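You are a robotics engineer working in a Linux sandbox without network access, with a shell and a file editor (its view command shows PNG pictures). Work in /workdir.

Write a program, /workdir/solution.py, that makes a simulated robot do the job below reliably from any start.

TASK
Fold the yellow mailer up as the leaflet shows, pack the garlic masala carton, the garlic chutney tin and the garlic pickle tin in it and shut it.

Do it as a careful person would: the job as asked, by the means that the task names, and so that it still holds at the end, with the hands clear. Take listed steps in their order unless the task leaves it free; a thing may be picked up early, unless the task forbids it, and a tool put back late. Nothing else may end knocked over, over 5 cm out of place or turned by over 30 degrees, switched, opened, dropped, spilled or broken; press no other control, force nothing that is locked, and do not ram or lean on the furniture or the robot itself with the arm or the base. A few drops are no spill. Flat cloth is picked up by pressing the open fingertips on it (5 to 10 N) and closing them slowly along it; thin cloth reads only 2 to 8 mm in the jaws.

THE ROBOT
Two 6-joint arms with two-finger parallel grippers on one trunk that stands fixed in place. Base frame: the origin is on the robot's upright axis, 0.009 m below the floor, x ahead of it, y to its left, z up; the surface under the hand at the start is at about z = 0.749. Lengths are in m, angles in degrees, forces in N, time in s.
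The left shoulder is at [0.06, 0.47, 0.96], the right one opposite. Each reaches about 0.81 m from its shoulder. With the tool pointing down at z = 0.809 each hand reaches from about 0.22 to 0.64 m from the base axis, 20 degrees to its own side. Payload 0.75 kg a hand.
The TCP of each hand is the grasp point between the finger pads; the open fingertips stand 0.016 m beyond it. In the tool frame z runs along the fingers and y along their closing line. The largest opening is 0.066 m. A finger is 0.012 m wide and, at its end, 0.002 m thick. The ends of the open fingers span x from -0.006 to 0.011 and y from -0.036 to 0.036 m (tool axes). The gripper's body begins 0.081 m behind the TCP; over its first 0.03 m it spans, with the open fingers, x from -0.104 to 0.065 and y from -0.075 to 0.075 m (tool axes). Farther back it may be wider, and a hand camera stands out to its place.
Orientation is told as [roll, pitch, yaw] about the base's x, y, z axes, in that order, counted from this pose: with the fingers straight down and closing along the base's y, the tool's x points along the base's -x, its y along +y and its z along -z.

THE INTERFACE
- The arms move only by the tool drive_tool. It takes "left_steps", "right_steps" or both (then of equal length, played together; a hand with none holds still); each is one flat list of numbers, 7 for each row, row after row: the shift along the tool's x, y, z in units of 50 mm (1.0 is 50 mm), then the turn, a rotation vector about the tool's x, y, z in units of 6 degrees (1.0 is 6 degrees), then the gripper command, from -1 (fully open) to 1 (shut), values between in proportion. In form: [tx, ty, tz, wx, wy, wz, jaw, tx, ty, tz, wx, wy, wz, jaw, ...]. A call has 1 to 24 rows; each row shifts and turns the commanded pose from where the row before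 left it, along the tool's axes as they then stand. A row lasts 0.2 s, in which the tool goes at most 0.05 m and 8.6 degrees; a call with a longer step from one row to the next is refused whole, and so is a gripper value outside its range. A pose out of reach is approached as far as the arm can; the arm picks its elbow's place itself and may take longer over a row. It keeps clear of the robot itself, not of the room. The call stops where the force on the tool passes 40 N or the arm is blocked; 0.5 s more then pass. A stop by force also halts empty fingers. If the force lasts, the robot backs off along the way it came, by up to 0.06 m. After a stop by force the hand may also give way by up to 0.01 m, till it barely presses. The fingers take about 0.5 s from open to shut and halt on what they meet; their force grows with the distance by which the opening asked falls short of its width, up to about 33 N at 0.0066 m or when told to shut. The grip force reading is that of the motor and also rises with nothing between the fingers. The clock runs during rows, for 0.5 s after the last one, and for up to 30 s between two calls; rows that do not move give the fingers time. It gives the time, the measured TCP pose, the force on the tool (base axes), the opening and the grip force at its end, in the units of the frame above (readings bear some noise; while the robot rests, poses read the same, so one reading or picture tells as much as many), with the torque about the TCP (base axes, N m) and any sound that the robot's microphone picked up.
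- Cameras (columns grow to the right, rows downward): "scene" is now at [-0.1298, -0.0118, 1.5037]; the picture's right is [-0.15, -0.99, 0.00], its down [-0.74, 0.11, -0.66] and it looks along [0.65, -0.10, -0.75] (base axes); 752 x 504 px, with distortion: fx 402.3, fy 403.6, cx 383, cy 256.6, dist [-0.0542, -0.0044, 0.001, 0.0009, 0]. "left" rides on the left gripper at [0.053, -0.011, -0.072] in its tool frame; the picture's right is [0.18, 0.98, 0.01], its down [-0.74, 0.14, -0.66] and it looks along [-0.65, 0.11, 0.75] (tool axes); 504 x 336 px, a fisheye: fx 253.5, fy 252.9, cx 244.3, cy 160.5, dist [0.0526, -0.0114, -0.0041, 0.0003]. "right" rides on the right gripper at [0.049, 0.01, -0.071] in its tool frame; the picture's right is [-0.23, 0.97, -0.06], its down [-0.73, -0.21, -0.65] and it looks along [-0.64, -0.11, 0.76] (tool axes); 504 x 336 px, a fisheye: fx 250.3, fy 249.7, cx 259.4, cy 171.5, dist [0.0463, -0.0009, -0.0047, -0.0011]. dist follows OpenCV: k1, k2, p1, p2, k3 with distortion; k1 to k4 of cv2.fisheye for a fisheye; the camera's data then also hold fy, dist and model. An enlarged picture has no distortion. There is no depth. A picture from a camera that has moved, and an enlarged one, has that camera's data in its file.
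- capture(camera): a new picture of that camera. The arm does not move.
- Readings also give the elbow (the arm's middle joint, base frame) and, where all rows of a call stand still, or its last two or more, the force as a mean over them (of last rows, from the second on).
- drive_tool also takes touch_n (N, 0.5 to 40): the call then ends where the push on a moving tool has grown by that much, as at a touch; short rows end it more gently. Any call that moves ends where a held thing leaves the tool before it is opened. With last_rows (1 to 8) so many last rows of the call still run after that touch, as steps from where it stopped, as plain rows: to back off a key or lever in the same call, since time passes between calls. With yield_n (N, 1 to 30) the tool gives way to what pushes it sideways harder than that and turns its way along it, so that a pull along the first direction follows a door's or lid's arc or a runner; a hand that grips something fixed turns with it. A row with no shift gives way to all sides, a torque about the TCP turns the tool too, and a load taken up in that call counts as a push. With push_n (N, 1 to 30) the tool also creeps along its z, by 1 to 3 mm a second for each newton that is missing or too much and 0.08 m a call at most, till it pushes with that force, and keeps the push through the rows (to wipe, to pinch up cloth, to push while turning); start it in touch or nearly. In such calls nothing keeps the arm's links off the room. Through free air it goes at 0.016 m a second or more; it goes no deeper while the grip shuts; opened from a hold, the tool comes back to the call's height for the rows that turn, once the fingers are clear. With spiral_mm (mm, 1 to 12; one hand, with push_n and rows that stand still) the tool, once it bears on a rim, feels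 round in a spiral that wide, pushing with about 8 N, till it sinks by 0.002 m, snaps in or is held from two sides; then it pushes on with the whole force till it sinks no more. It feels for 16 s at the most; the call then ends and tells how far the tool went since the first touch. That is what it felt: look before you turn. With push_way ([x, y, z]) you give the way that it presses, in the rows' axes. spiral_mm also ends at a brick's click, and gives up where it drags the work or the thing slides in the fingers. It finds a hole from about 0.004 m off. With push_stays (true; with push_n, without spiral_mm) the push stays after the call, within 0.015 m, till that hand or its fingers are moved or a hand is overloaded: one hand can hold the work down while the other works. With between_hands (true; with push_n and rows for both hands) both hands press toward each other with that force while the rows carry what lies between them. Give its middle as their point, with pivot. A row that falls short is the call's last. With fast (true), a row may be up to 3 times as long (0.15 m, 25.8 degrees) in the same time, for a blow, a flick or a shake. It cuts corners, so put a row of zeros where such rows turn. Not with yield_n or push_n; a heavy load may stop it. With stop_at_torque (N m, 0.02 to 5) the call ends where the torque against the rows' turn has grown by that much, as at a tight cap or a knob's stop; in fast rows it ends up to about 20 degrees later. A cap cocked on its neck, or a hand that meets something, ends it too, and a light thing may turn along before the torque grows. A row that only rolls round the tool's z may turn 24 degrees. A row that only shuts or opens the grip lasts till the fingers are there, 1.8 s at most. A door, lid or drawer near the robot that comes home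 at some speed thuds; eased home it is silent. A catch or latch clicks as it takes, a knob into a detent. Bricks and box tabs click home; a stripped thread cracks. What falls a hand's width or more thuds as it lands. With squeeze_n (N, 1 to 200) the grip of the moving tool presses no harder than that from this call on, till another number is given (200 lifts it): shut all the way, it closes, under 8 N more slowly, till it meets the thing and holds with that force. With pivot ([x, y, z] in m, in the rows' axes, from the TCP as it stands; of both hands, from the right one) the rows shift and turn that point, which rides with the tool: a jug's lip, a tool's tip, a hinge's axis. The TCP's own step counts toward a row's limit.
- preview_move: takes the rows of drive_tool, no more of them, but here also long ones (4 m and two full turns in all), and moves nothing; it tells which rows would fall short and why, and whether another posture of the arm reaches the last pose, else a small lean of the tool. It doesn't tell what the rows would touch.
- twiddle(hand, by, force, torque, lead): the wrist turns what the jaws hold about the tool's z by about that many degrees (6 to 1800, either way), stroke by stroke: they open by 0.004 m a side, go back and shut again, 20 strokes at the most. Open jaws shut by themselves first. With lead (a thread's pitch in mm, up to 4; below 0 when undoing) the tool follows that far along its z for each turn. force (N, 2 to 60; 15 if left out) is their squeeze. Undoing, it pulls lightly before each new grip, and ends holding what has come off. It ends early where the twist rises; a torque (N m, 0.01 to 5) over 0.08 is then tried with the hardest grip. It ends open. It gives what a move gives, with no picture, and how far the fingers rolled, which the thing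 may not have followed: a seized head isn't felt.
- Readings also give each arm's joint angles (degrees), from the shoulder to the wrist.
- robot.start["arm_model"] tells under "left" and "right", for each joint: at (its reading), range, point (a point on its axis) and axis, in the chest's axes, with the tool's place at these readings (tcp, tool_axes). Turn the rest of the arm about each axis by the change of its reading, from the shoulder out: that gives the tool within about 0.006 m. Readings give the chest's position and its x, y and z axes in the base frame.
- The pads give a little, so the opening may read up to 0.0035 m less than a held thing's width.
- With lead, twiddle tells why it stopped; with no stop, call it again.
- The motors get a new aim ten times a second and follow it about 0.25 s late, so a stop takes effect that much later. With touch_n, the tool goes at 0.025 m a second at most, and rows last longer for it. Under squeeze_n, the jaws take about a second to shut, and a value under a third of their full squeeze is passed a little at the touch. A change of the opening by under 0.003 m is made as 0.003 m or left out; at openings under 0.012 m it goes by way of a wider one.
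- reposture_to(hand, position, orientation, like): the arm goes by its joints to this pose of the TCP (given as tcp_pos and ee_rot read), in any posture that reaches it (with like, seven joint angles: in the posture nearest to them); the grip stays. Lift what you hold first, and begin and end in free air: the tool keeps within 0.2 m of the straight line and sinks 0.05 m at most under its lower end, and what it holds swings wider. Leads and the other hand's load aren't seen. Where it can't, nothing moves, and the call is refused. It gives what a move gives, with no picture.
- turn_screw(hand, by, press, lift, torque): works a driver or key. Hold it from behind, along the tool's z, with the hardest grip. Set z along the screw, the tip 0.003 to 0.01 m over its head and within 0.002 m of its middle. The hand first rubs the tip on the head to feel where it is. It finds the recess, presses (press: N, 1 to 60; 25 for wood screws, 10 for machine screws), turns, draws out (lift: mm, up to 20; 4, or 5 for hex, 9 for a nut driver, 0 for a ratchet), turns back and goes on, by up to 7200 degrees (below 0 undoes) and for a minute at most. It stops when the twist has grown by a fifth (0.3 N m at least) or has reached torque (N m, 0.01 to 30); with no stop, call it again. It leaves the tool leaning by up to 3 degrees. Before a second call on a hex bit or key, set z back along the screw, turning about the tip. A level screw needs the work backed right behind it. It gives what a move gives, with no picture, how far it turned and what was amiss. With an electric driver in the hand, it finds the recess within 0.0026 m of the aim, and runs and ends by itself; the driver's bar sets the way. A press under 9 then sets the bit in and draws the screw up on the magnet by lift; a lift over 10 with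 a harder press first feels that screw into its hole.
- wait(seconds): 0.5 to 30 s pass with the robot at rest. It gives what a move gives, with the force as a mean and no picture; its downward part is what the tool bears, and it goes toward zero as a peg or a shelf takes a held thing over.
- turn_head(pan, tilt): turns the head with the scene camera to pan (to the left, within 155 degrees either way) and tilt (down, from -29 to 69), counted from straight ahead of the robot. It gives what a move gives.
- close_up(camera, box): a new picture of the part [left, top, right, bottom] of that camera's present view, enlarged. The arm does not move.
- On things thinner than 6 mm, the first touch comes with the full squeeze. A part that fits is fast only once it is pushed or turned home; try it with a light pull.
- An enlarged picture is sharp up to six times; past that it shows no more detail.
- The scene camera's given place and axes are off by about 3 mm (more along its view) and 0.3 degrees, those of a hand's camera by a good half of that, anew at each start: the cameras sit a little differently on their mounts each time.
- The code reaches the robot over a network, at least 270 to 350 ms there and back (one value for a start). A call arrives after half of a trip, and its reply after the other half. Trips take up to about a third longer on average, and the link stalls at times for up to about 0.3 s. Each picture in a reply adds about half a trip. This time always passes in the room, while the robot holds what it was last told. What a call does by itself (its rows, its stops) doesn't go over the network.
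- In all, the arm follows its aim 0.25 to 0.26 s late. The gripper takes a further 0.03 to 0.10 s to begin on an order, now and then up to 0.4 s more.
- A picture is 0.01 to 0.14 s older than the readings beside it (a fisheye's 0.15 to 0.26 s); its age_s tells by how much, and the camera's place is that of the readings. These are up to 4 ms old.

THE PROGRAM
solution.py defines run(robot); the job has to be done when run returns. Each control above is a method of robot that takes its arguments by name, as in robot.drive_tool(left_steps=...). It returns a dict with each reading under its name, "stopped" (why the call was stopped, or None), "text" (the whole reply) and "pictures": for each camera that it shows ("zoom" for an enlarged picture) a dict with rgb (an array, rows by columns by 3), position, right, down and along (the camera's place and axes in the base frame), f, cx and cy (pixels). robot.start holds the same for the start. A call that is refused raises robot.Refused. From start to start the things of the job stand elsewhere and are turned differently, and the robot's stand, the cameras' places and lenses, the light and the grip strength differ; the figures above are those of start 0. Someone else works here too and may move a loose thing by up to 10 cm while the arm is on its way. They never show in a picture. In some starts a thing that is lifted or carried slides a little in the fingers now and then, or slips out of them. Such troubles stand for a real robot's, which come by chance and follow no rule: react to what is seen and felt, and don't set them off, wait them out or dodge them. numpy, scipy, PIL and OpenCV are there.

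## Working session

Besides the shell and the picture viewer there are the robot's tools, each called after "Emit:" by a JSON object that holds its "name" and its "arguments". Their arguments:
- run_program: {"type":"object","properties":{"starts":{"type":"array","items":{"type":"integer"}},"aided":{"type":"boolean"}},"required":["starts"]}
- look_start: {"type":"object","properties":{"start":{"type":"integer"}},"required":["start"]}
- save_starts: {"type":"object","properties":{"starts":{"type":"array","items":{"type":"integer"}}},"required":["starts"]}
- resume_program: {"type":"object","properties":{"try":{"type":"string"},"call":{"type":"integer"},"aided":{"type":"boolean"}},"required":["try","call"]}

Start 0 reads:
clock: 0.0
left_tcp_pos: [0.2869, -0.0195, 0.9925]
left_ee_rot: [0.9, 0.4, -0.3]
left_ft_force: [-0.5, -0.5, 1.7]
left_ft_torque: [0.06, 0.0, 0.03]
left_gripper_width: 0.066
left_grasp_force: 0.0
left_joint angles: [65.1, 42.8, 0.0, 37.0, 0.0, 101.1, 64.7]
left_elbow: [0.1642, 0.2451, 1.1389]
right_tcp_pos: [0.3841, -0.4122, 1.0109]
right_ee_rot: [0.0, 0.8, 0.1]
right_ft_force: [-0.3, 0.3, 0.5]
right_ft_torque: [-0.01, -0.01, -0.03]
right_gripper_width: 0.066
right_grasp_force: 0.1
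right_joint angles: [10.0, -4.3, 0.0, 104.5, 0.1, 80.6, 9.9]
right_elbow: [0.096, -0.464, 1.264]
chest position: [-0.0002, 0.0, 0.9604]
chest axes: [[1.0, 0.0, 0.0], [0.0, 1.0, 0.0], [0.0, 0.0, 1.0]]
head pan, tilt: [-8.7, 48.8]
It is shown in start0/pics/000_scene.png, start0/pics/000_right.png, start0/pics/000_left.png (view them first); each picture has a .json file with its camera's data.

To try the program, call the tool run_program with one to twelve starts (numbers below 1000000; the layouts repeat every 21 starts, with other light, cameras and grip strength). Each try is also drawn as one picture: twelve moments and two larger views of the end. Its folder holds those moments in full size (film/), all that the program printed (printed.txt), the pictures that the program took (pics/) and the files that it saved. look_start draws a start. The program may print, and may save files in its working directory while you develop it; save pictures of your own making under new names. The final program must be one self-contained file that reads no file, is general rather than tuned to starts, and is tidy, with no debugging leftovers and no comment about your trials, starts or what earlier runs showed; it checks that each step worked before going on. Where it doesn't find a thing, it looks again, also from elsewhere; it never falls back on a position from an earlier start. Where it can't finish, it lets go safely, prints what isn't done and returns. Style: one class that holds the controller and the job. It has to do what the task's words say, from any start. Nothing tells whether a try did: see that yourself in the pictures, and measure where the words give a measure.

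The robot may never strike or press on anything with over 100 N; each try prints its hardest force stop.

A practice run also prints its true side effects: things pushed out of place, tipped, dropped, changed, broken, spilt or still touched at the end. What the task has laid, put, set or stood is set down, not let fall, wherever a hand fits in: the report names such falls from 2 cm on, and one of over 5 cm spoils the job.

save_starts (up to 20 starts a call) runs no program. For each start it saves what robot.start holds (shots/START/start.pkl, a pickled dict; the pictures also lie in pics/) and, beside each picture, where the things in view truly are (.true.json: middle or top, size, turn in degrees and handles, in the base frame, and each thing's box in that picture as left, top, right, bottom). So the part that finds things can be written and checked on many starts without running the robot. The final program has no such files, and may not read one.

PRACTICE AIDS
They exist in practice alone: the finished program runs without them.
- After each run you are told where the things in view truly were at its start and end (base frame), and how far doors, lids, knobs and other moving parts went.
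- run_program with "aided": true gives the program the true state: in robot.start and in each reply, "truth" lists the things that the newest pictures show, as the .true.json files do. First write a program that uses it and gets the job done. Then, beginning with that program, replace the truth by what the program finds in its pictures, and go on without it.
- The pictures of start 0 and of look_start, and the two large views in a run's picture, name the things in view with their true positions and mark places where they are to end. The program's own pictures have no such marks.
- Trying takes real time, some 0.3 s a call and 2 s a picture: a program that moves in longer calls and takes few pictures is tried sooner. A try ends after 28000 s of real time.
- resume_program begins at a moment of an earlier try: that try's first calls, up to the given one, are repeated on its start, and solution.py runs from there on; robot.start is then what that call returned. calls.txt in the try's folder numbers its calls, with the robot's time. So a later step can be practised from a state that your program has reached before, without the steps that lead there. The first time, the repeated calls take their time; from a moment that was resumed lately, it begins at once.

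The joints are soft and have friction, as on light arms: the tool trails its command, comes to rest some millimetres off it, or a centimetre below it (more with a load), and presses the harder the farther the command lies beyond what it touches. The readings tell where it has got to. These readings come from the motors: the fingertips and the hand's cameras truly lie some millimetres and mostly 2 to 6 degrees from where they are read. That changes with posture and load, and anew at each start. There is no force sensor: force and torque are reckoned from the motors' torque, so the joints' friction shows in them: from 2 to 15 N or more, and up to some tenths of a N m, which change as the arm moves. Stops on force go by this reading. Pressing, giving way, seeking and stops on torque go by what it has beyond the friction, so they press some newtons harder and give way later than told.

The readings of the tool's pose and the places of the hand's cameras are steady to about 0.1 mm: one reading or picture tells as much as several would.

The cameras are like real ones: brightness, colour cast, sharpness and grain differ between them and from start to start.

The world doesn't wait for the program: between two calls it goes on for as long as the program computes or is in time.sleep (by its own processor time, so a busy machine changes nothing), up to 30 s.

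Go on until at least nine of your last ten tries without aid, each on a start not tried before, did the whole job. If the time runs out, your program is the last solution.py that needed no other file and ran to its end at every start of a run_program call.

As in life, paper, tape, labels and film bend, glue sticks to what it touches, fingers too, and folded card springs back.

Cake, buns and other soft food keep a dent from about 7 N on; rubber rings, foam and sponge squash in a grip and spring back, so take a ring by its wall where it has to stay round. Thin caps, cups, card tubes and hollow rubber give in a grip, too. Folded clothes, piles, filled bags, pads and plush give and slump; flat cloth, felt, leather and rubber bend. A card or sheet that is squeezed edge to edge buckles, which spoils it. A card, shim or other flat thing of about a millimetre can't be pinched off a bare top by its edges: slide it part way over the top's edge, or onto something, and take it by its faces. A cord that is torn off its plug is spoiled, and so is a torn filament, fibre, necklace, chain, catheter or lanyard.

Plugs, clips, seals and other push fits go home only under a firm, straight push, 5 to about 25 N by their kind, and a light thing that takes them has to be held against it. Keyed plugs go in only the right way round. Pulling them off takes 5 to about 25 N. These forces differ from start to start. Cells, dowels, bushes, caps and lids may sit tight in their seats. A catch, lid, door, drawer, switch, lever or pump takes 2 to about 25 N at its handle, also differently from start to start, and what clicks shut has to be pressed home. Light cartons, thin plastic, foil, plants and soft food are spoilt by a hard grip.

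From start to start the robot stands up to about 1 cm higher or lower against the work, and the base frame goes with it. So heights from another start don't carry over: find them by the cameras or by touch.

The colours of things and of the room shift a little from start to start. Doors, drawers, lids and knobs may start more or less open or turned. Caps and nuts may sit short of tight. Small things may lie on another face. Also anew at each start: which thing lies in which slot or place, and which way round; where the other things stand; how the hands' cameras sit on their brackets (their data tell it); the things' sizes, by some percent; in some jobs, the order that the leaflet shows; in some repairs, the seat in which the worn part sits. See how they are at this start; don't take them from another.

```bash
cd /workdir && ls -laR . | head -50 && cat start0/pics/*.json && nproc && free -g && python3 -c "import cv2, scipy, numpy; print(cv2.__version__, scipy.__version__, numpy.__version__)"
```

```text
.:
total 16
drwxr-xr-x  4 agent agent 4096 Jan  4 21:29 .
drwxr-xr-x 22 root  root  4096 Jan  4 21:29 ..
drwxr-xr-x  2 agent agent 4096 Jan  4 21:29 pics
drwxr-xr-x  3 agent agent 4096 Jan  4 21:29 start0

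./pics:
total 8
drwxr-xr-x 2 agent agent 4096 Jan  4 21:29 .
drwxr-xr-x 4 agent agent 4096 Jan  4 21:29 ..

./start0:
total 12
drwxr-xr-x 3 agent agent 4096 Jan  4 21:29 .
drwxr-xr-x 4 agent agent 4096 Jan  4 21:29 ..
drwxr-xr-x 2 agent agent 4096 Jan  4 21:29 pics

./start0/pics:
total 984
drwxr-xr-x 2 agent agent   4096 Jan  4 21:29 .
drwxr-xr-x 3 agent agent   4096 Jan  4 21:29 ..
-rw-r--r-- 1 agent agent    273 Jan  1  1970 000_left.json
-rw-r--r-- 1 agent agent 230111 Jan  1  1970 000_left.png
-rw-r--r-- 1 agent agent    274 Jan  1  1970 000_right.json
-rw-r--r-- 1 agent agent 245438 Jan  1  1970 000_right.png
-rw-r--r-- 1 agent agent    278 Jan  1  1970 000_scene.json
-rw-r--r-- 1 agent agent 506146 Jan  1  1970 000_scene.png
{"position": [0.2344, -0.032, 1.0646], "right": [-0.1775, 0.9841, 0.0082], "down": [0.7463, 0.1291, 0.653], "along": [0.6415, 0.122, -0.7574], "f": 253.5, "cx": 244.3, "cy": 160.5, "fy": 252.9, "dist": [0.0526, -0.0114, -0.0041, 0.0003], "model": "fisheye", "age_s": 0.215}{"position": [0.337, -0.4023, 1.0827], "right": [0.229, 0.9718, 0.057], "down": [0.7412, -0.2121, 0.6369], "along": [0.6309, -0.1036, -0.7689], "f": 250.3, "cx": 259.4, "cy": 171.5, "fy": 249.7, "dist": [0.0463, -0.0009, -0.0047, -0.0011], "model": "fisheye", "age_s": 0.23}{"position": [-0.1298, -0.0118, 1.5037], "right": [-0.151, -0.9885, 0.0], "down": [-0.7437, 0.1136, -0.6588], "along": [0.6513, -0.0995, -0.7523], "f": 402.3, "cx": 383.0, "cy": 256.6, "fy": 403.6, "dist": [-0.0542, -0.0044, 0.001, 0.0009, 0], "model": "radial", "age_s": 0.025}2
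               total        used        free      shared  buff/cache   available
Mem:               3           0           3           0           0           3
Swap:              0           0           0
4.12.0 1.16.1 2.3.5
```

View /workdir/start0/pics/000_scene.png

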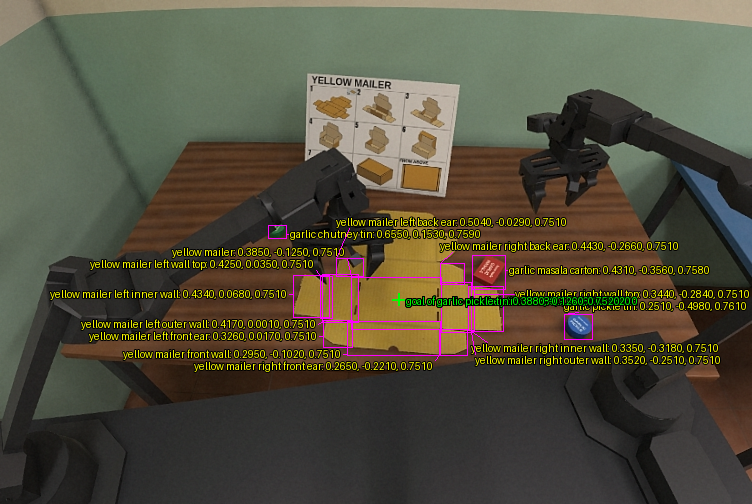

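View /workdir/start0/pics/000_right.png

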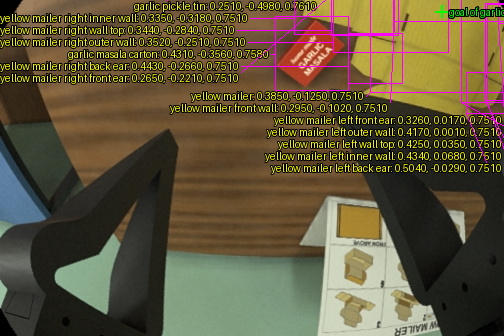

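View /workdir/start0/pics/000_left.png

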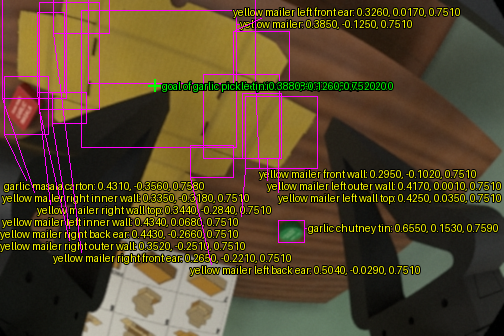

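Emit:
{"name": "save_starts", "arguments": {"starts": [0,1,2,3,4,5,6,7,8,9,10,11,12,13,14,15,16,17,18,19]}}

```text
shots/0: start.pkl, pics/000_scene.true.json, pics/000_right.true.json, pics/000_left.true.json
shots/1: start.pkl, pics/000_scene.true.json, pics/000_right.true.json, pics/000_left.true.json
shots/2: start.pkl, pics/000_scene.true.json, pics/000_right.true.json, pics/000_left.true.json
shots/3: start.pkl, pics/000_scene.true.json, pics/000_right.true.json, pics/000_left.true.json
shots/4: start.pkl, pics/000_scene.true.json, pics/000_right.true.json, pics/000_left.true.json
shots/5: start.pkl, pics/000_scene.true.json, pics/000_right.true.json, pics/000_left.true.json
shots/6: start.pkl, pics/000_scene.true.json, pics/000_right.true.json, pics/000_left.true.json
shots/7: start.pkl, pics/000_scene.true.json, pics/000_right.true.json, pics/000_left.true.json
shots/8: start.pkl, pics/000_scene.true.json, pics/000_right.true.json, pics/000_left.true.json
shots/9: start.pkl, pics/000_scene.true.json, pics/000_right.true.json, pics/000_left.true.json
shots/10: start.pkl, pics/000_scene.true.json, pics/000_right.true.json, pics/000_left.true.json
shots/11: start.pkl, pics/000_scene.true.json, pics/000_right.true.json, pics/000_left.true.json
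shots/12: start.pkl, pics/000_scene.true.json, pics/000_right.true.json, pics/000_left.true.json
shots/13: start.pkl, pics/000_scene.true.json, pics/000_right.true.json, pics/000_left.true.json
shots/14: start.pkl, pics/000_scene.true.json, pics/000_right.true.json, pics/000_left.true.json
shots/15: start.pkl, pics/000_scene.true.json, pics/000_right.true.json, pics/000_left.true.json
shots/16: start.pkl, pics/000_scene.true.json, pics/000_right.true.json, pics/000_left.true.json
shots/17: start.pkl, pics/000_scene.true.json, pics/000_right.true.json, pics/000_left.true.json
shots/18: start.pkl, pics/000_scene.true.json, pics/000_right.true.json, pics/000_left.true.json
shots/19: start.pkl, pics/000_scene.true.json, pics/000_right.true.json, pics/000_left.true.json
```

```bash
cd /workdir && ls -R shots/0 && cat shots/0/pics/000_scene.true.json && python3 -c "
import pickle, numpy as np
d=pickle.load(open('shots/0/start.pkl','rb'))
for k,v in d.items():
    if k=='pictures':
        for c,p in v.items():
            print(c,{a:(b if a!='rgb' else b.shape) for a,b in p.items()})
    else: print(k,v)
"
```

```text
shots/0:
pics
start.pkl

shots/0/pics:
000_left.json
000_left.png
000_left.true.json
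000_right.json
000_right.png
000_right.true.json
000_scene.json
000_scene.png
000_scene.true.json
{"time_s": 0.0, "things": [{"name": "yellow mailer", "centre": [0.385, -0.125, 0.751], "size": [0.196, 0.123, 0.003], "yaw": -104.0, "tilt": 0, "foot_top_z": [0.749, 0.752], "box": [351, 277, 441, 329]}, {"name": "garlic masala carton", "centre": [0.431, -0.356, 0.758], "size": [0.077, 0.049, 0.019], "yaw": 136.0, "tilt": 0, "foot_top_z": [0.749, 0.768], "box": [472, 255, 505, 289]}, {"name": "yellow mailer inside", "top": [0.388, -0.126, 0.752], "size": [0.152, 0.096], "yaw": -104.0}, {"name": "garlic chutney tin", "centre": [0.655, 0.153, 0.759], "size": [0.051, 0.051, 0.021], "yaw": -22.0, "tilt": 0, "foot_top_z": [0.749, 0.77], "box": [268, 225, 286, 238]}, {"name": "garlic pickle tin", "centre": [0.251, -0.498, 0.761], "size": [0.051, 0.051, 0.023], "yaw": -156.0, "tilt": 0, "foot_top_z": [0.749, 0.772], "box": [564, 314, 592, 339]}, {"name": "yellow mailer left front ear", "centre": [0.326, 0.017, 0.751], "handles": [[0.335, 0.037, 0.751]], "moves": "turns", "axis": [0.97, -0.25, 0.0], "pivot": [0.317, -0.009, 0.751], "now": -0.0, "shut_open": [90.0, 0.0], "box": [323, 320, 352, 347]}, {"name": "yellow mailer front wall", "centre": [0.295, -0.102, 0.751], "moves": "turns", "axis": [0.25, 0.97, 0.0], "pivot": [0.325, -0.109, 0.751], "now": 0.0, "shut_open": [90.0, 0.0], "box": [347, 321, 440, 355]}, {"name": "yellow mailer left outer wall", "centre": [0.417, 0.001, 0.751], "moves": "turns", "axis": [0.97, -0.25, 0.0], "pivot": [0.409, -0.029, 0.751], "now": 0.0, "shut_open": [90.0, 0.0], "box": [322, 274, 358, 322]}, {"name": "yellow mailer right inner wall", "centre": [0.335, -0.318, 0.751], "handles": [[0.33, -0.34, 0.751]], "moves": "turns", "axis": [-0.97, 0.25, 0.0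], "pivot": [0.343, -0.287, 0.751], "now": 0.0, "shut_open": [90.0, 0.0], "box": [471, 286, 503, 331]}, {"name": "yellow mailer left wall top", "centre": [0.425, 0.035, 0.751], "moves": "turns", "axis": [0.97, -0.25, 0.0], "pivot": [0.424, 0.032, 0.751], "now": 0.0, "shut_open": [90.0, 0.0], "box": [320, 276, 332, 318]}, {"name": "yellow mailer right wall top", "centre": [0.344, -0.284, 0.751], "moves": "turns", "axis": [-0.97, 0.25, 0.0], "pivot": [0.345, -0.281, 0.751], "now": 0.0, "shut_open": [90.0, 0.0], "box": [468, 286, 474, 330]}, {"name": "yellow mailer left inner wall", "centre": [0.434, 0.068, 0.751], "handles": [[0.439, 0.091, 0.751]], "moves": "turns", "axis": [0.97, -0.25, 0.0], "pivot": [0.426, 0.038, 0.751], "now": 0.0, "shut_open": [90.0, 0.0], "box": [293, 275, 329, 317]}, {"name": "yellow mailer right back ear", "centre": [0.443, -0.266, 0.751], "handles": [[0.434, -0.286, 0.751]], "moves": "turns", "axis": [-0.97, 0.25, 0.0], "pivot": [0.452, -0.24, 0.751], "now": 0.0, "shut_open": [90.0, 0.0], "box": [440, 263, 464, 284]}, {"name": "yellow mailer right outer wall", "centre": [0.352, -0.251, 0.751], "moves": "turns", "axis": [-0.97, 0.25, 0.0], "pivot": [0.36, -0.22, 0.751], "now": 0.0, "shut_open": [90.0, 0.0], "box": [441, 282, 471, 332]}, {"name": "yellow mailer right front ear", "centre": [0.265, -0.221, 0.751], "handles": [[0.264, -0.243, 0.751]], "moves": "turns", "axis": [-0.97, 0.25, 0.0], "pivot": [0.27, -0.193, 0.751], "now": -0.0, "shut_open": [90.0, 0.0], "box": [439, 329, 467, 355]}, {"name": "yellow mailer left back ear", "centre": [0.504, -0.029, 0.751], "handles": [[0.505, -0.006, 0.751]], "moves": "turns", "axis": [0.97, -0.25, 0.0], "pivot": [0.499, -0.056, 0.751], "now": 0.0, "shut_open": [90.0, 0.0], "box": [336, 258, 363, 276]}]}stopped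 None
text clock: 0.0
left_tcp_pos: [0.2869, -0.0195, 0.9925]
left_ee_rot: [0.9, 0.4, -0.3]
left_ft_force: [-0.5, -0.5, 1.7]
left_ft_torque: [0.06, 0.0, 0.03]
left_gripper_width: 0.066
left_grasp_force: 0.0
left_joint angles: [65.1, 42.8, 0.0, 37.0, 0.0, 101.1, 64.7]
left_elbow: [0.1642, 0.2451, 1.1389]
right_tcp_pos: [0.3841, -0.4122, 1.0109]
right_ee_rot: [0.0, 0.8, 0.1]
right_ft_force: [-0.3, 0.3, 0.5]
right_ft_torque: [-0.01, -0.01, -0.03]
right_gripper_width: 0.066
right_grasp_force: 0.1
right_joint angles: [10.0, -4.3, 0.0, 104.5, 0.1, 80.6, 9.9]
right_elbow: [0.096, -0.464, 1.264]
chest position: [-0.0002, 0.0, 0.9604]
chest axes: [[1.0, 0.0, 0.0], [0.0, 1.0, 0.0], [0.0, 0.0, 1.0]]
head pan, tilt: [-8.7, 48.8]
clock 0.0
left_tcp_pos [0.2869, -0.0195, 0.9925]
left_ee_rot [0.9, 0.4, -0.3]
left_ft_force [-0.5, -0.5, 1.7]
left_ft_torque [0.06, 0.0, 0.03]
left_gripper_width 0.066
left_grasp_force 0.0
left_joint angles [65.1, 42.8, 0.0, 37.0, 0.0, 101.1, 64.7]
left_elbow [0.1642, 0.2451, 1.1389]
right_tcp_pos [0.3841, -0.4122, 1.0109]
right_ee_rot [0.0, 0.8, 0.1]
right_ft_force [-0.3, 0.3, 0.5]
right_ft_torque [-0.01, -0.01, -0.03]
right_gripper_width 0.066
right_grasp_force 0.1
right_joint angles [10.0, -4.3, 0.0, 104.5, 0.1, 80.6, 9.9]
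right_elbow [0.096, -0.464, 1.264]
chest position [-0.0002, 0.0, 0.9604]
chest axes [[1.0, 0.0, 0.0], [0.0, 1.0, 0.0], [0.0, 0.0, 1.0]]
head pan, tilt [-8.7, 48.8]
scene {'position': array([-0.1298, -0.0118,  1.5037]), 'right': array([-0.151 , -0.9885,  0.    ]), 'down': array([-0.7437,  0.1136, -0.6588]), 'along': array([ 0.6513, -0.0995, -0.7523]), 'f': 402.3, 'cx': 383.0, 'cy': 256.6, 'fy': 403.6, 'dist': array([-0.0542, -0.0044,  0.001 ,  0.0009,  0.    ]), 'model': 'radial', 'age_s': 0.025, 'rgb': (504, 752, 3)}
right {'position': array([ 0.337 , -0.4023,  1.0827]), 'right': array([0.229 , 0.9718, 0.057 ]), 'down': array([ 0.7412, -0.2121,  0.6369]), 'along': array([ 0.6309, -0.1036, -0.7689]), 'f': 250.3, 'cx': 259.4, 'cy': 171.5, 'fy': 249.7, 'dist': array([ 0.0463, -0.0009, -0.0047, -0.0011]), 'model': 'fisheye', 'age_s': 0.23, 'rgb': (336, 504, 3)}
left {'position': array([ 0.2344, -0.032 ,  1.0646]), 'right': array([-0.1775,  0.9841,  0.0082]), 'down': array([0.7463, 0.1291, 0.653 ]), 'along': array([ 0.6415,  0.122 , -0.7574]), 'f': 253.5, 'cx': 244.3, 'cy': 160.5, 'fy': 252.9, 'dist': array([ 0.0526, -0.0114, -0.0041,  0.0003]), 'model': 'fisheye', 'age_s': 0.215, 'rgb': (336, 504, 3)}
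arm_model {'left': {'at': [65.12, 42.84, 0.0, 37.03, 0.03, 101.11, 64.75], 'range': [[-175.0, 175.0], [-104.0, 70.0], [0.0, 0.0], [2.0, 178.0], [-175.0, 175.0], [-105.0, 126.0], [-175.0, 175.0]], 'point': [[0.06, 0.47, -0.048], [0.06, 0.47, 0.0], [0.06, 0.47, 0.0], [0.1642, 0.2453, 0.1795], [0.247, 0.0667, 0.2147], [0.2884, -0.0226, 0.2323], [0.2876, -0.021, 0.1276]], 'axis': [[0.0, 0.0, -1.0], [0.9072, 0.4207, 0.0], [0.0, 0.0, 0.0], [0.9072, 0.4207, 0.0], [-0.4141, 0.893, -0.176], [0.9072, 0.4206, -0.0005], [0.0076, -0.0153, 0.9999]], 'slides': [False, False, False, False, False, False, False], 'tcp': [0.287, -0.0195, 0.0326], 'tool_axes': [[-1.0, 0.0058, 0.0069], [0.0059, 0.9999, 0.0152], [-0.0068, 0.0153, -0.9999]]}, 'right': {'at': [10.03, -4.31, 0.0, 104.52, 0.12, 80.62, 9.86], 'range': [[-175.0, 175.0], [-104.0, 70.0], [0.0, 0.0], [2.0, 178.0], [-175.0, 175.0], [-105.0, 126.0], [-175.0, 175.0]], 'point': [[0.06, -0.47, -0.0481], [0.06, -0.47, 0.0], [0.06, -0.47, 0.0], [0.0963, -0.4636, 0.3036], [0.2901, -0.4293, 0.2682], [0.387, -0.4121, 0.2504], [0.3855, -0.4122, 0.1457]], 'axis': [[0.0, 0.0, 1.0], [-0.1742, 0.9847, 0.0], [0.0, 0.0, 0.0], [-0.1742, 0.9847, 0.0], [0.9691, 0.1715, -0.1773], [-0.1738, 0.9848, 0.0021], [-0.0147, -0.0005, -0.9999]], 'slides': [False, False, False, False, False, False, False], 'tcp': [0.3841, -0.4122, 0.0507], 'tool_axes': [[-0.9999, -0.0019, 0.0139], [-0.0019, 1.0, -0.0004], [-0.0139, -0.0005, -0.9999]]}}
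```

```bash
cd /workdir && mkdir -p v && python3 -c "
import pickle, numpy as np, json
from PIL import Image
ims=[]
for s in range(20):
    d=pickle.load(open(f'shots/{s}/start.pkl','rb'))
    ims.append(d['pictures']['scene']['rgb'])
    t=json.load(open(f'shots/{s}/pics/000_scene.true.json'))
    names={}
    for c in ['scene','left','right']:
        for th in json.load(open(f'shots/{s}/pics/000_{c}.true.json'))['things']:
            names[th['name']]=th
    print(s, d['head pan, tilt'], d['left_tcp_pos'], d['right_tcp_pos'])
    for n,th in names.items():
        if 'moves' not in th: print('   ',n,th.get('centre',th.get('top')),th['size'],th['yaw'],th.get('tilt'))
    print('   ',[n[14:] for n,th in names.items() if 'moves' in th and not ('ear' in n or 'wall' in n) or 'back wall' in n])
for k in range(0,20,4):
    Image.fromarray(np.vstack([np.hstack(ims[k:k+2]),np.hstack(ims[k+2:k+4])])).save(f'v/m{k}.png')
"
```

```text
0 [-8.7, 48.8] [0.2869, -0.0195, 0.9925] [0.3841, -0.4122, 1.0109]
    yellow mailer [0.385, -0.125, 0.751] [0.196, 0.123, 0.003] -104.0 0
    garlic masala carton [0.431, -0.356, 0.758] [0.077, 0.049, 0.019] 136.0 0
    yellow mailer inside [0.388, -0.126, 0.752] [0.152, 0.096] -104.0 None
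    garlic chutney tin [0.655, 0.153, 0.759] [0.051, 0.051, 0.021] -22.0 0
    garlic pickle tin [0.251, -0.498, 0.761] [0.051, 0.051, 0.023] -156.0 0
    []
1 [-4.0, 57.8] [0.272, 0.0986, 1.0548] [0.3621, -0.2065, 1.0467]
    yellow mailer [0.33, -0.029, 0.733] [0.196, 0.123, 0.003] -88.0 0
    garlic masala carton [0.367, -0.367, 0.741] [0.071, 0.046, 0.019] 66.0 0
    yellow mailer inside [0.334, -0.029, 0.735] [0.152, 0.096] -88.0 None
    garlic chutney tin [0.464, 0.24, 0.741] [0.049, 0.049, 0.019] -104.0 0
    garlic pickle tin [0.583, -0.153, 0.744] [0.05, 0.05, 0.025] -82.0 0
    []
2 [15.4, 63.3] [0.3254, 0.1363, 1.0093] [0.3761, -0.1794, 0.9937]
    yellow mailer [0.255, 0.016, 0.733] [0.196, 0.123, 0.003] -85.0 0
    garlic masala carton [0.487, -0.255, 0.741] [0.079, 0.05, 0.02] 176.0 0
    yellow mailer inside [0.259, 0.017, 0.734] [0.152, 0.096] -85.0 None
    garlic chutney tin [0.466, -0.175, 0.741] [0.055, 0.055, 0.02] 60.0 0
    garlic pickle tin [0.539, 0.352, 0.744] [0.05, 0.05, 0.024] 174.0 0
    ['right lid wing', 'left lid wing', 'back wall']
3 [6.2, 61.3] [0.3367, 0.1059, 1.0059] [0.3172, -0.154, 1.0301]
    yellow mailer [0.341, 0.027, 0.741] [0.196, 0.123, 0.003] -94.0 0
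    garlic masala carton [0.335, 0.349, 0.75] [0.072, 0.046, 0.02] -116.0 0
    yellow mailer inside [0.345, 0.027, 0.743] [0.152, 0.096] -94.0 None
    garlic chutney tin [0.393, -0.288, 0.749] [0.054, 0.054, 0.019] -113.0 0
    garlic pickle tin [0.505, -0.345, 0.751] [0.05, 0.05, 0.023] 167.0 0
    ['back wall']
4 [13.0, 63.5] [0.4266, 0.3716, 1.0388] [0.2828, -0.0566, 1.0442]
    yellow mailer [0.305, 0.143, 0.736] [0.196, 0.123, 0.003] -79.0 0
    garlic masala carton [0.401, -0.194, 0.744] [0.073, 0.047, 0.019] -89.0 0
    yellow mailer inside [0.308, 0.144, 0.737] [0.152, 0.096] -79.0 None
    garlic chutney tin [0.572, -0.171, 0.745] [0.056, 0.056, 0.021] 99.0 0
    garlic pickle tin [0.368, 0.451, 0.747] [0.051, 0.051, 0.026] -88.0 0
    ['left lid wing']
5 [-17.1, 57.4] [0.2867, -0.0064, 0.9346] [0.3288, -0.3941, 1.0319]
    yellow mailer [0.316, -0.103, 0.733] [0.196, 0.123, 0.003] -108.0 0
    garlic masala carton [0.422, -0.447, 0.741] [0.079, 0.051, 0.02] -122.0 0
    yellow mailer inside [0.32, -0.105, 0.734] [0.152, 0.096] -108.0 None
    garlic chutney tin [0.625, 0.207, 0.742] [0.054, 0.054, 0.021] -135.0 0
    garlic pickle tin [0.241, -0.396, 0.743] [0.049, 0.049, 0.024] 140.0 0
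    ['back wall', 'left lid wing']
6 [12.8, 49.0] [0.3915, 0.2552, 1.0524] [0.3406, -0.0865, 0.9914]
    yellow mailer [0.349, 0.083, 0.739] [0.196, 0.123, 0.003] -82.0 0
    garlic masala carton [0.6, -0.141, 0.748] [0.079, 0.051, 0.021] -141.0 0
    yellow mailer inside [0.353, 0.084, 0.74] [0.152, 0.096] -82.0 None
    garlic chutney tin [0.398, 0.481, 0.747] [0.053, 0.053, 0.019] -89.0 0
    garlic pickle tin [0.503, -0.187, 0.749] [0.046, 0.046, 0.024] 155.0 0
    ['back wall']
7 [11.4, 53.6] [0.3805, 0.1711, 0.9926] [0.3376, -0.0991, 0.9844]
    yellow mailer [0.293, 0.086, 0.745] [0.196, 0.123, 0.003] -92.0 0
    garlic masala carton [0.432, -0.348, 0.753] [0.072, 0.046, 0.02] -95.0 0
    yellow mailer inside [0.297, 0.086, 0.746] [0.152, 0.096] -92.0 None
    garlic chutney tin [0.511, -0.147, 0.754] [0.054, 0.054, 0.021] -148.0 0
    garlic pickle tin [0.346, 0.41, 0.756] [0.047, 0.047, 0.025] 104.0 0
    ['back wall', 'left lid wing', 'lid']
8 [2.3, 45.9] [0.3239, 0.1398, 1.0128] [0.325, -0.1354, 0.9885]
    yellow mailer [0.343, 0.028, 0.733] [0.196, 0.123, 0.003] -64.0 0
    garlic masala carton [0.637, -0.146, 0.742] [0.074, 0.048, 0.02] -34.0 0
    yellow mailer inside [0.347, 0.03, 0.735] [0.152, 0.096] -64.0 None
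    garlic chutney tin [0.596, -0.352, 0.742] [0.056, 0.056, 0.021] -136.0 0
    garlic pickle tin [0.482, 0.329, 0.743] [0.051, 0.051, 0.022] 135.0 0
    ['back wall']
9 [5.1, 59.6] [0.344, 0.2373, 1.0726] [0.2873, -0.0282, 1.0727]
    yellow mailer [0.346, 0.134, 0.744] [0.196, 0.123, 0.003] -69.0 0
    garlic masala carton [0.477, -0.107, 0.753] [0.073, 0.047, 0.022] -150.0 0
    yellow mailer inside [0.35, 0.135, 0.745] [0.152, 0.096] -69.0 None
    garlic chutney tin [0.302, -0.186, 0.752] [0.052, 0.052, 0.02] 7.0 0
    garlic pickle tin [0.326, 0.477, 0.755] [0.044, 0.044, 0.026] -72.0 0
    ['back wall']
10 [0.5, 61.2] [0.3906, 0.2072, 1.0158] [0.3313, -0.1192, 1.0022]
    yellow mailer [0.289, 0.017, 0.733] [0.196, 0.123, 0.003] -85.0 0
    garlic masala carton [0.392, 0.355, 0.741] [0.079, 0.051, 0.02] 79.0 0
    yellow mailer inside [0.293, 0.017, 0.734] [0.152, 0.096] -85.0 None
    garlic chutney tin [0.573, -0.201, 0.741] [0.048, 0.048, 0.02] -29.0 0
    garlic pickle tin [0.437, -0.209, 0.744] [0.045, 0.045, 0.025] -108.0 0
    ['left lid wing', 'back wall']
11 [-3.1, 57.1] [0.3974, 0.1252, 0.9612] [0.3895, -0.2252, 0.9973]
    yellow mailer [0.335, 0.018, 0.733] [0.196, 0.123, 0.003] -54.0 0
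    garlic masala carton [0.313, 0.273, 0.742] [0.07, 0.045, 0.021] -149.0 0
    yellow mailer inside [0.338, 0.021, 0.735] [0.152, 0.096] -54.0 None
    garlic chutney tin [0.483, -0.38, 0.742] [0.054, 0.054, 0.02] -126.0 0
    garlic pickle tin [0.673, -0.207, 0.743] [0.052, 0.052, 0.023] -45.0 0
    ['back wall', 'lid', 'left lid wing', 'tuck flap', 'right lid wing']
12 [-5.4, 50.9] [0.3503, 0.0309, 0.9673] [0.3705, -0.3333, 1.0132]
    yellow mailer [0.27, -0.108, 0.742] [0.196, 0.123, 0.003] -80.0 0
    garlic masala carton [0.569, -0.23, 0.751] [0.075, 0.048, 0.02] 175.0 0
    yellow mailer inside [0.274, -0.108, 0.744] [0.152, 0.096] -80.0 None
    garlic chutney tin [0.322, 0.317, 0.751] [0.052, 0.052, 0.02] -57.0 0
    garlic pickle tin [0.439, -0.325, 0.752] [0.05, 0.05, 0.023] -16.0 0
    ['left lid wing', 'back wall', 'lid']
13 [10.4, 56.8] [0.3765, 0.178, 0.968] [0.3279, -0.1299, 1.0576]
    yellow mailer [0.239, 0.029, 0.738] [0.196, 0.123, 0.003] -68.0 0
    garlic masala carton [0.43, 0.324, 0.746] [0.079, 0.05, 0.018] 62.0 0
    yellow mailer inside [0.243, 0.031, 0.739] [0.152, 0.096] -68.0 None
    garlic chutney tin [0.678, -0.166, 0.747] [0.053, 0.053, 0.021] 42.0 0
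    garlic pickle tin [0.586, -0.187, 0.748] [0.046, 0.046, 0.024] 95.0 0
    ['left lid wing', 'lid', 'tuck flap', 'back wall', 'right lid wing']
14 [4.5, 53.6] [0.338, 0.0991, 0.9838] [0.3162, -0.1566, 1.0346]
    yellow mailer [0.278, 0.023, 0.732] [0.196, 0.123, 0.003] -59.0 0
    garlic masala carton [0.43, 0.392, 0.741] [0.081, 0.052, 0.021] 89.0 0
    yellow mailer inside [0.281, 0.025, 0.733] [0.152, 0.096] -59.0 None
    garlic chutney tin [0.212, -0.271, 0.74] [0.052, 0.052, 0.019] 117.0 0
    garlic pickle tin [0.38, -0.308, 0.743] [0.048, 0.048, 0.024] -135.0 0
    ['back wall', 'lid', 'left lid wing', 'right lid wing']
15 [3.9, 45.9] [0.3253, 0.1376, 1.056] [0.2621, -0.1212, 1.0663]
    yellow mailer [0.335, 0.034, 0.745] [0.196, 0.123, 0.003] -103.0 0
    garlic masala carton [0.442, -0.309, 0.754] [0.08, 0.051, 0.02] 47.0 0
    yellow mailer inside [0.339, 0.033, 0.747] [0.152, 0.096] -103.0 None
    garlic chutney tin [0.551, 0.315, 0.754] [0.055, 0.055, 0.021] 96.0 0
    garlic pickle tin [0.417, -0.227, 0.756] [0.045, 0.045, 0.025] 29.0 0
    ['back wall']
16 [7.2, 48.6] [0.312, 0.1664, 1.0598] [0.3305, -0.1215, 1.0054]
    yellow mailer [0.307, 0.073, 0.743] [0.196, 0.123, 0.003] -73.0 0
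    garlic masala carton [0.358, 0.38, 0.752] [0.077, 0.049, 0.022] -147.0 0
    yellow mailer inside [0.311, 0.074, 0.744] [0.152, 0.096] -73.0 None
    garlic chutney tin [0.46, -0.211, 0.751] [0.048, 0.048, 0.019] 126.0 0
    garlic pickle tin [0.551, -0.266, 0.754] [0.047, 0.047, 0.026] 4.0 0
    ['back wall']
17 [-1.6, 53.9] [0.3408, 0.0918, 1.0097] [0.3487, -0.2292, 1.0021]
    yellow mailer [0.25, -0.004, 0.732] [0.196, 0.123, 0.003] -72.0 0
    garlic masala carton [0.499, 0.284, 0.741] [0.073, 0.047, 0.02] 53.0 0
    yellow mailer inside [0.254, -0.003, 0.733] [0.152, 0.096] -72.0 None
    garlic chutney tin [0.539, -0.244, 0.741] [0.049, 0.049, 0.021] 1.0 0
    garlic pickle tin [0.416, -0.357, 0.742] [0.051, 0.051, 0.023] -157.0 0
    ['back wall', 'left lid wing', 'lid']
18 [3.2, 51.2] [0.3435, 0.0778, 0.973] [0.3873, -0.259, 1.0679]
    yellow mailer [0.29, -0.037, 0.739] [0.196, 0.123, 0.003] -75.0 0
    garlic masala carton [0.579, -0.212, 0.748] [0.075, 0.048, 0.02] 41.0 0
    yellow mailer inside [0.294, -0.036, 0.741] [0.152, 0.096] -75.0 None
    garlic chutney tin [0.605, -0.328, 0.749] [0.054, 0.054, 0.021] -153.0 0
    garlic pickle tin [0.291, 0.337, 0.75] [0.05, 0.05, 0.024] -61.0 0
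    ['back wall', 'left lid wing', 'lid', 'tuck flap']
19 [5.5, 51.4] [0.335, 0.1095, 1.0154] [0.3121, -0.1649, 1.0404]
    yellow mailer [0.337, -0.009, 0.742] [0.196, 0.123, 0.003] -94.0 0
    garlic masala carton [0.586, 0.274, 0.751] [0.08, 0.051, 0.021] -152.0 0
    yellow mailer inside [0.341, -0.009, 0.743] [0.152, 0.096] -94.0 None
    garlic chutney tin [0.577, -0.268, 0.75] [0.053, 0.053, 0.019] 57.0 0
    garlic pickle tin [0.426, -0.25, 0.753] [0.051, 0.051, 0.026] 45.0 0
    ['back wall']
```

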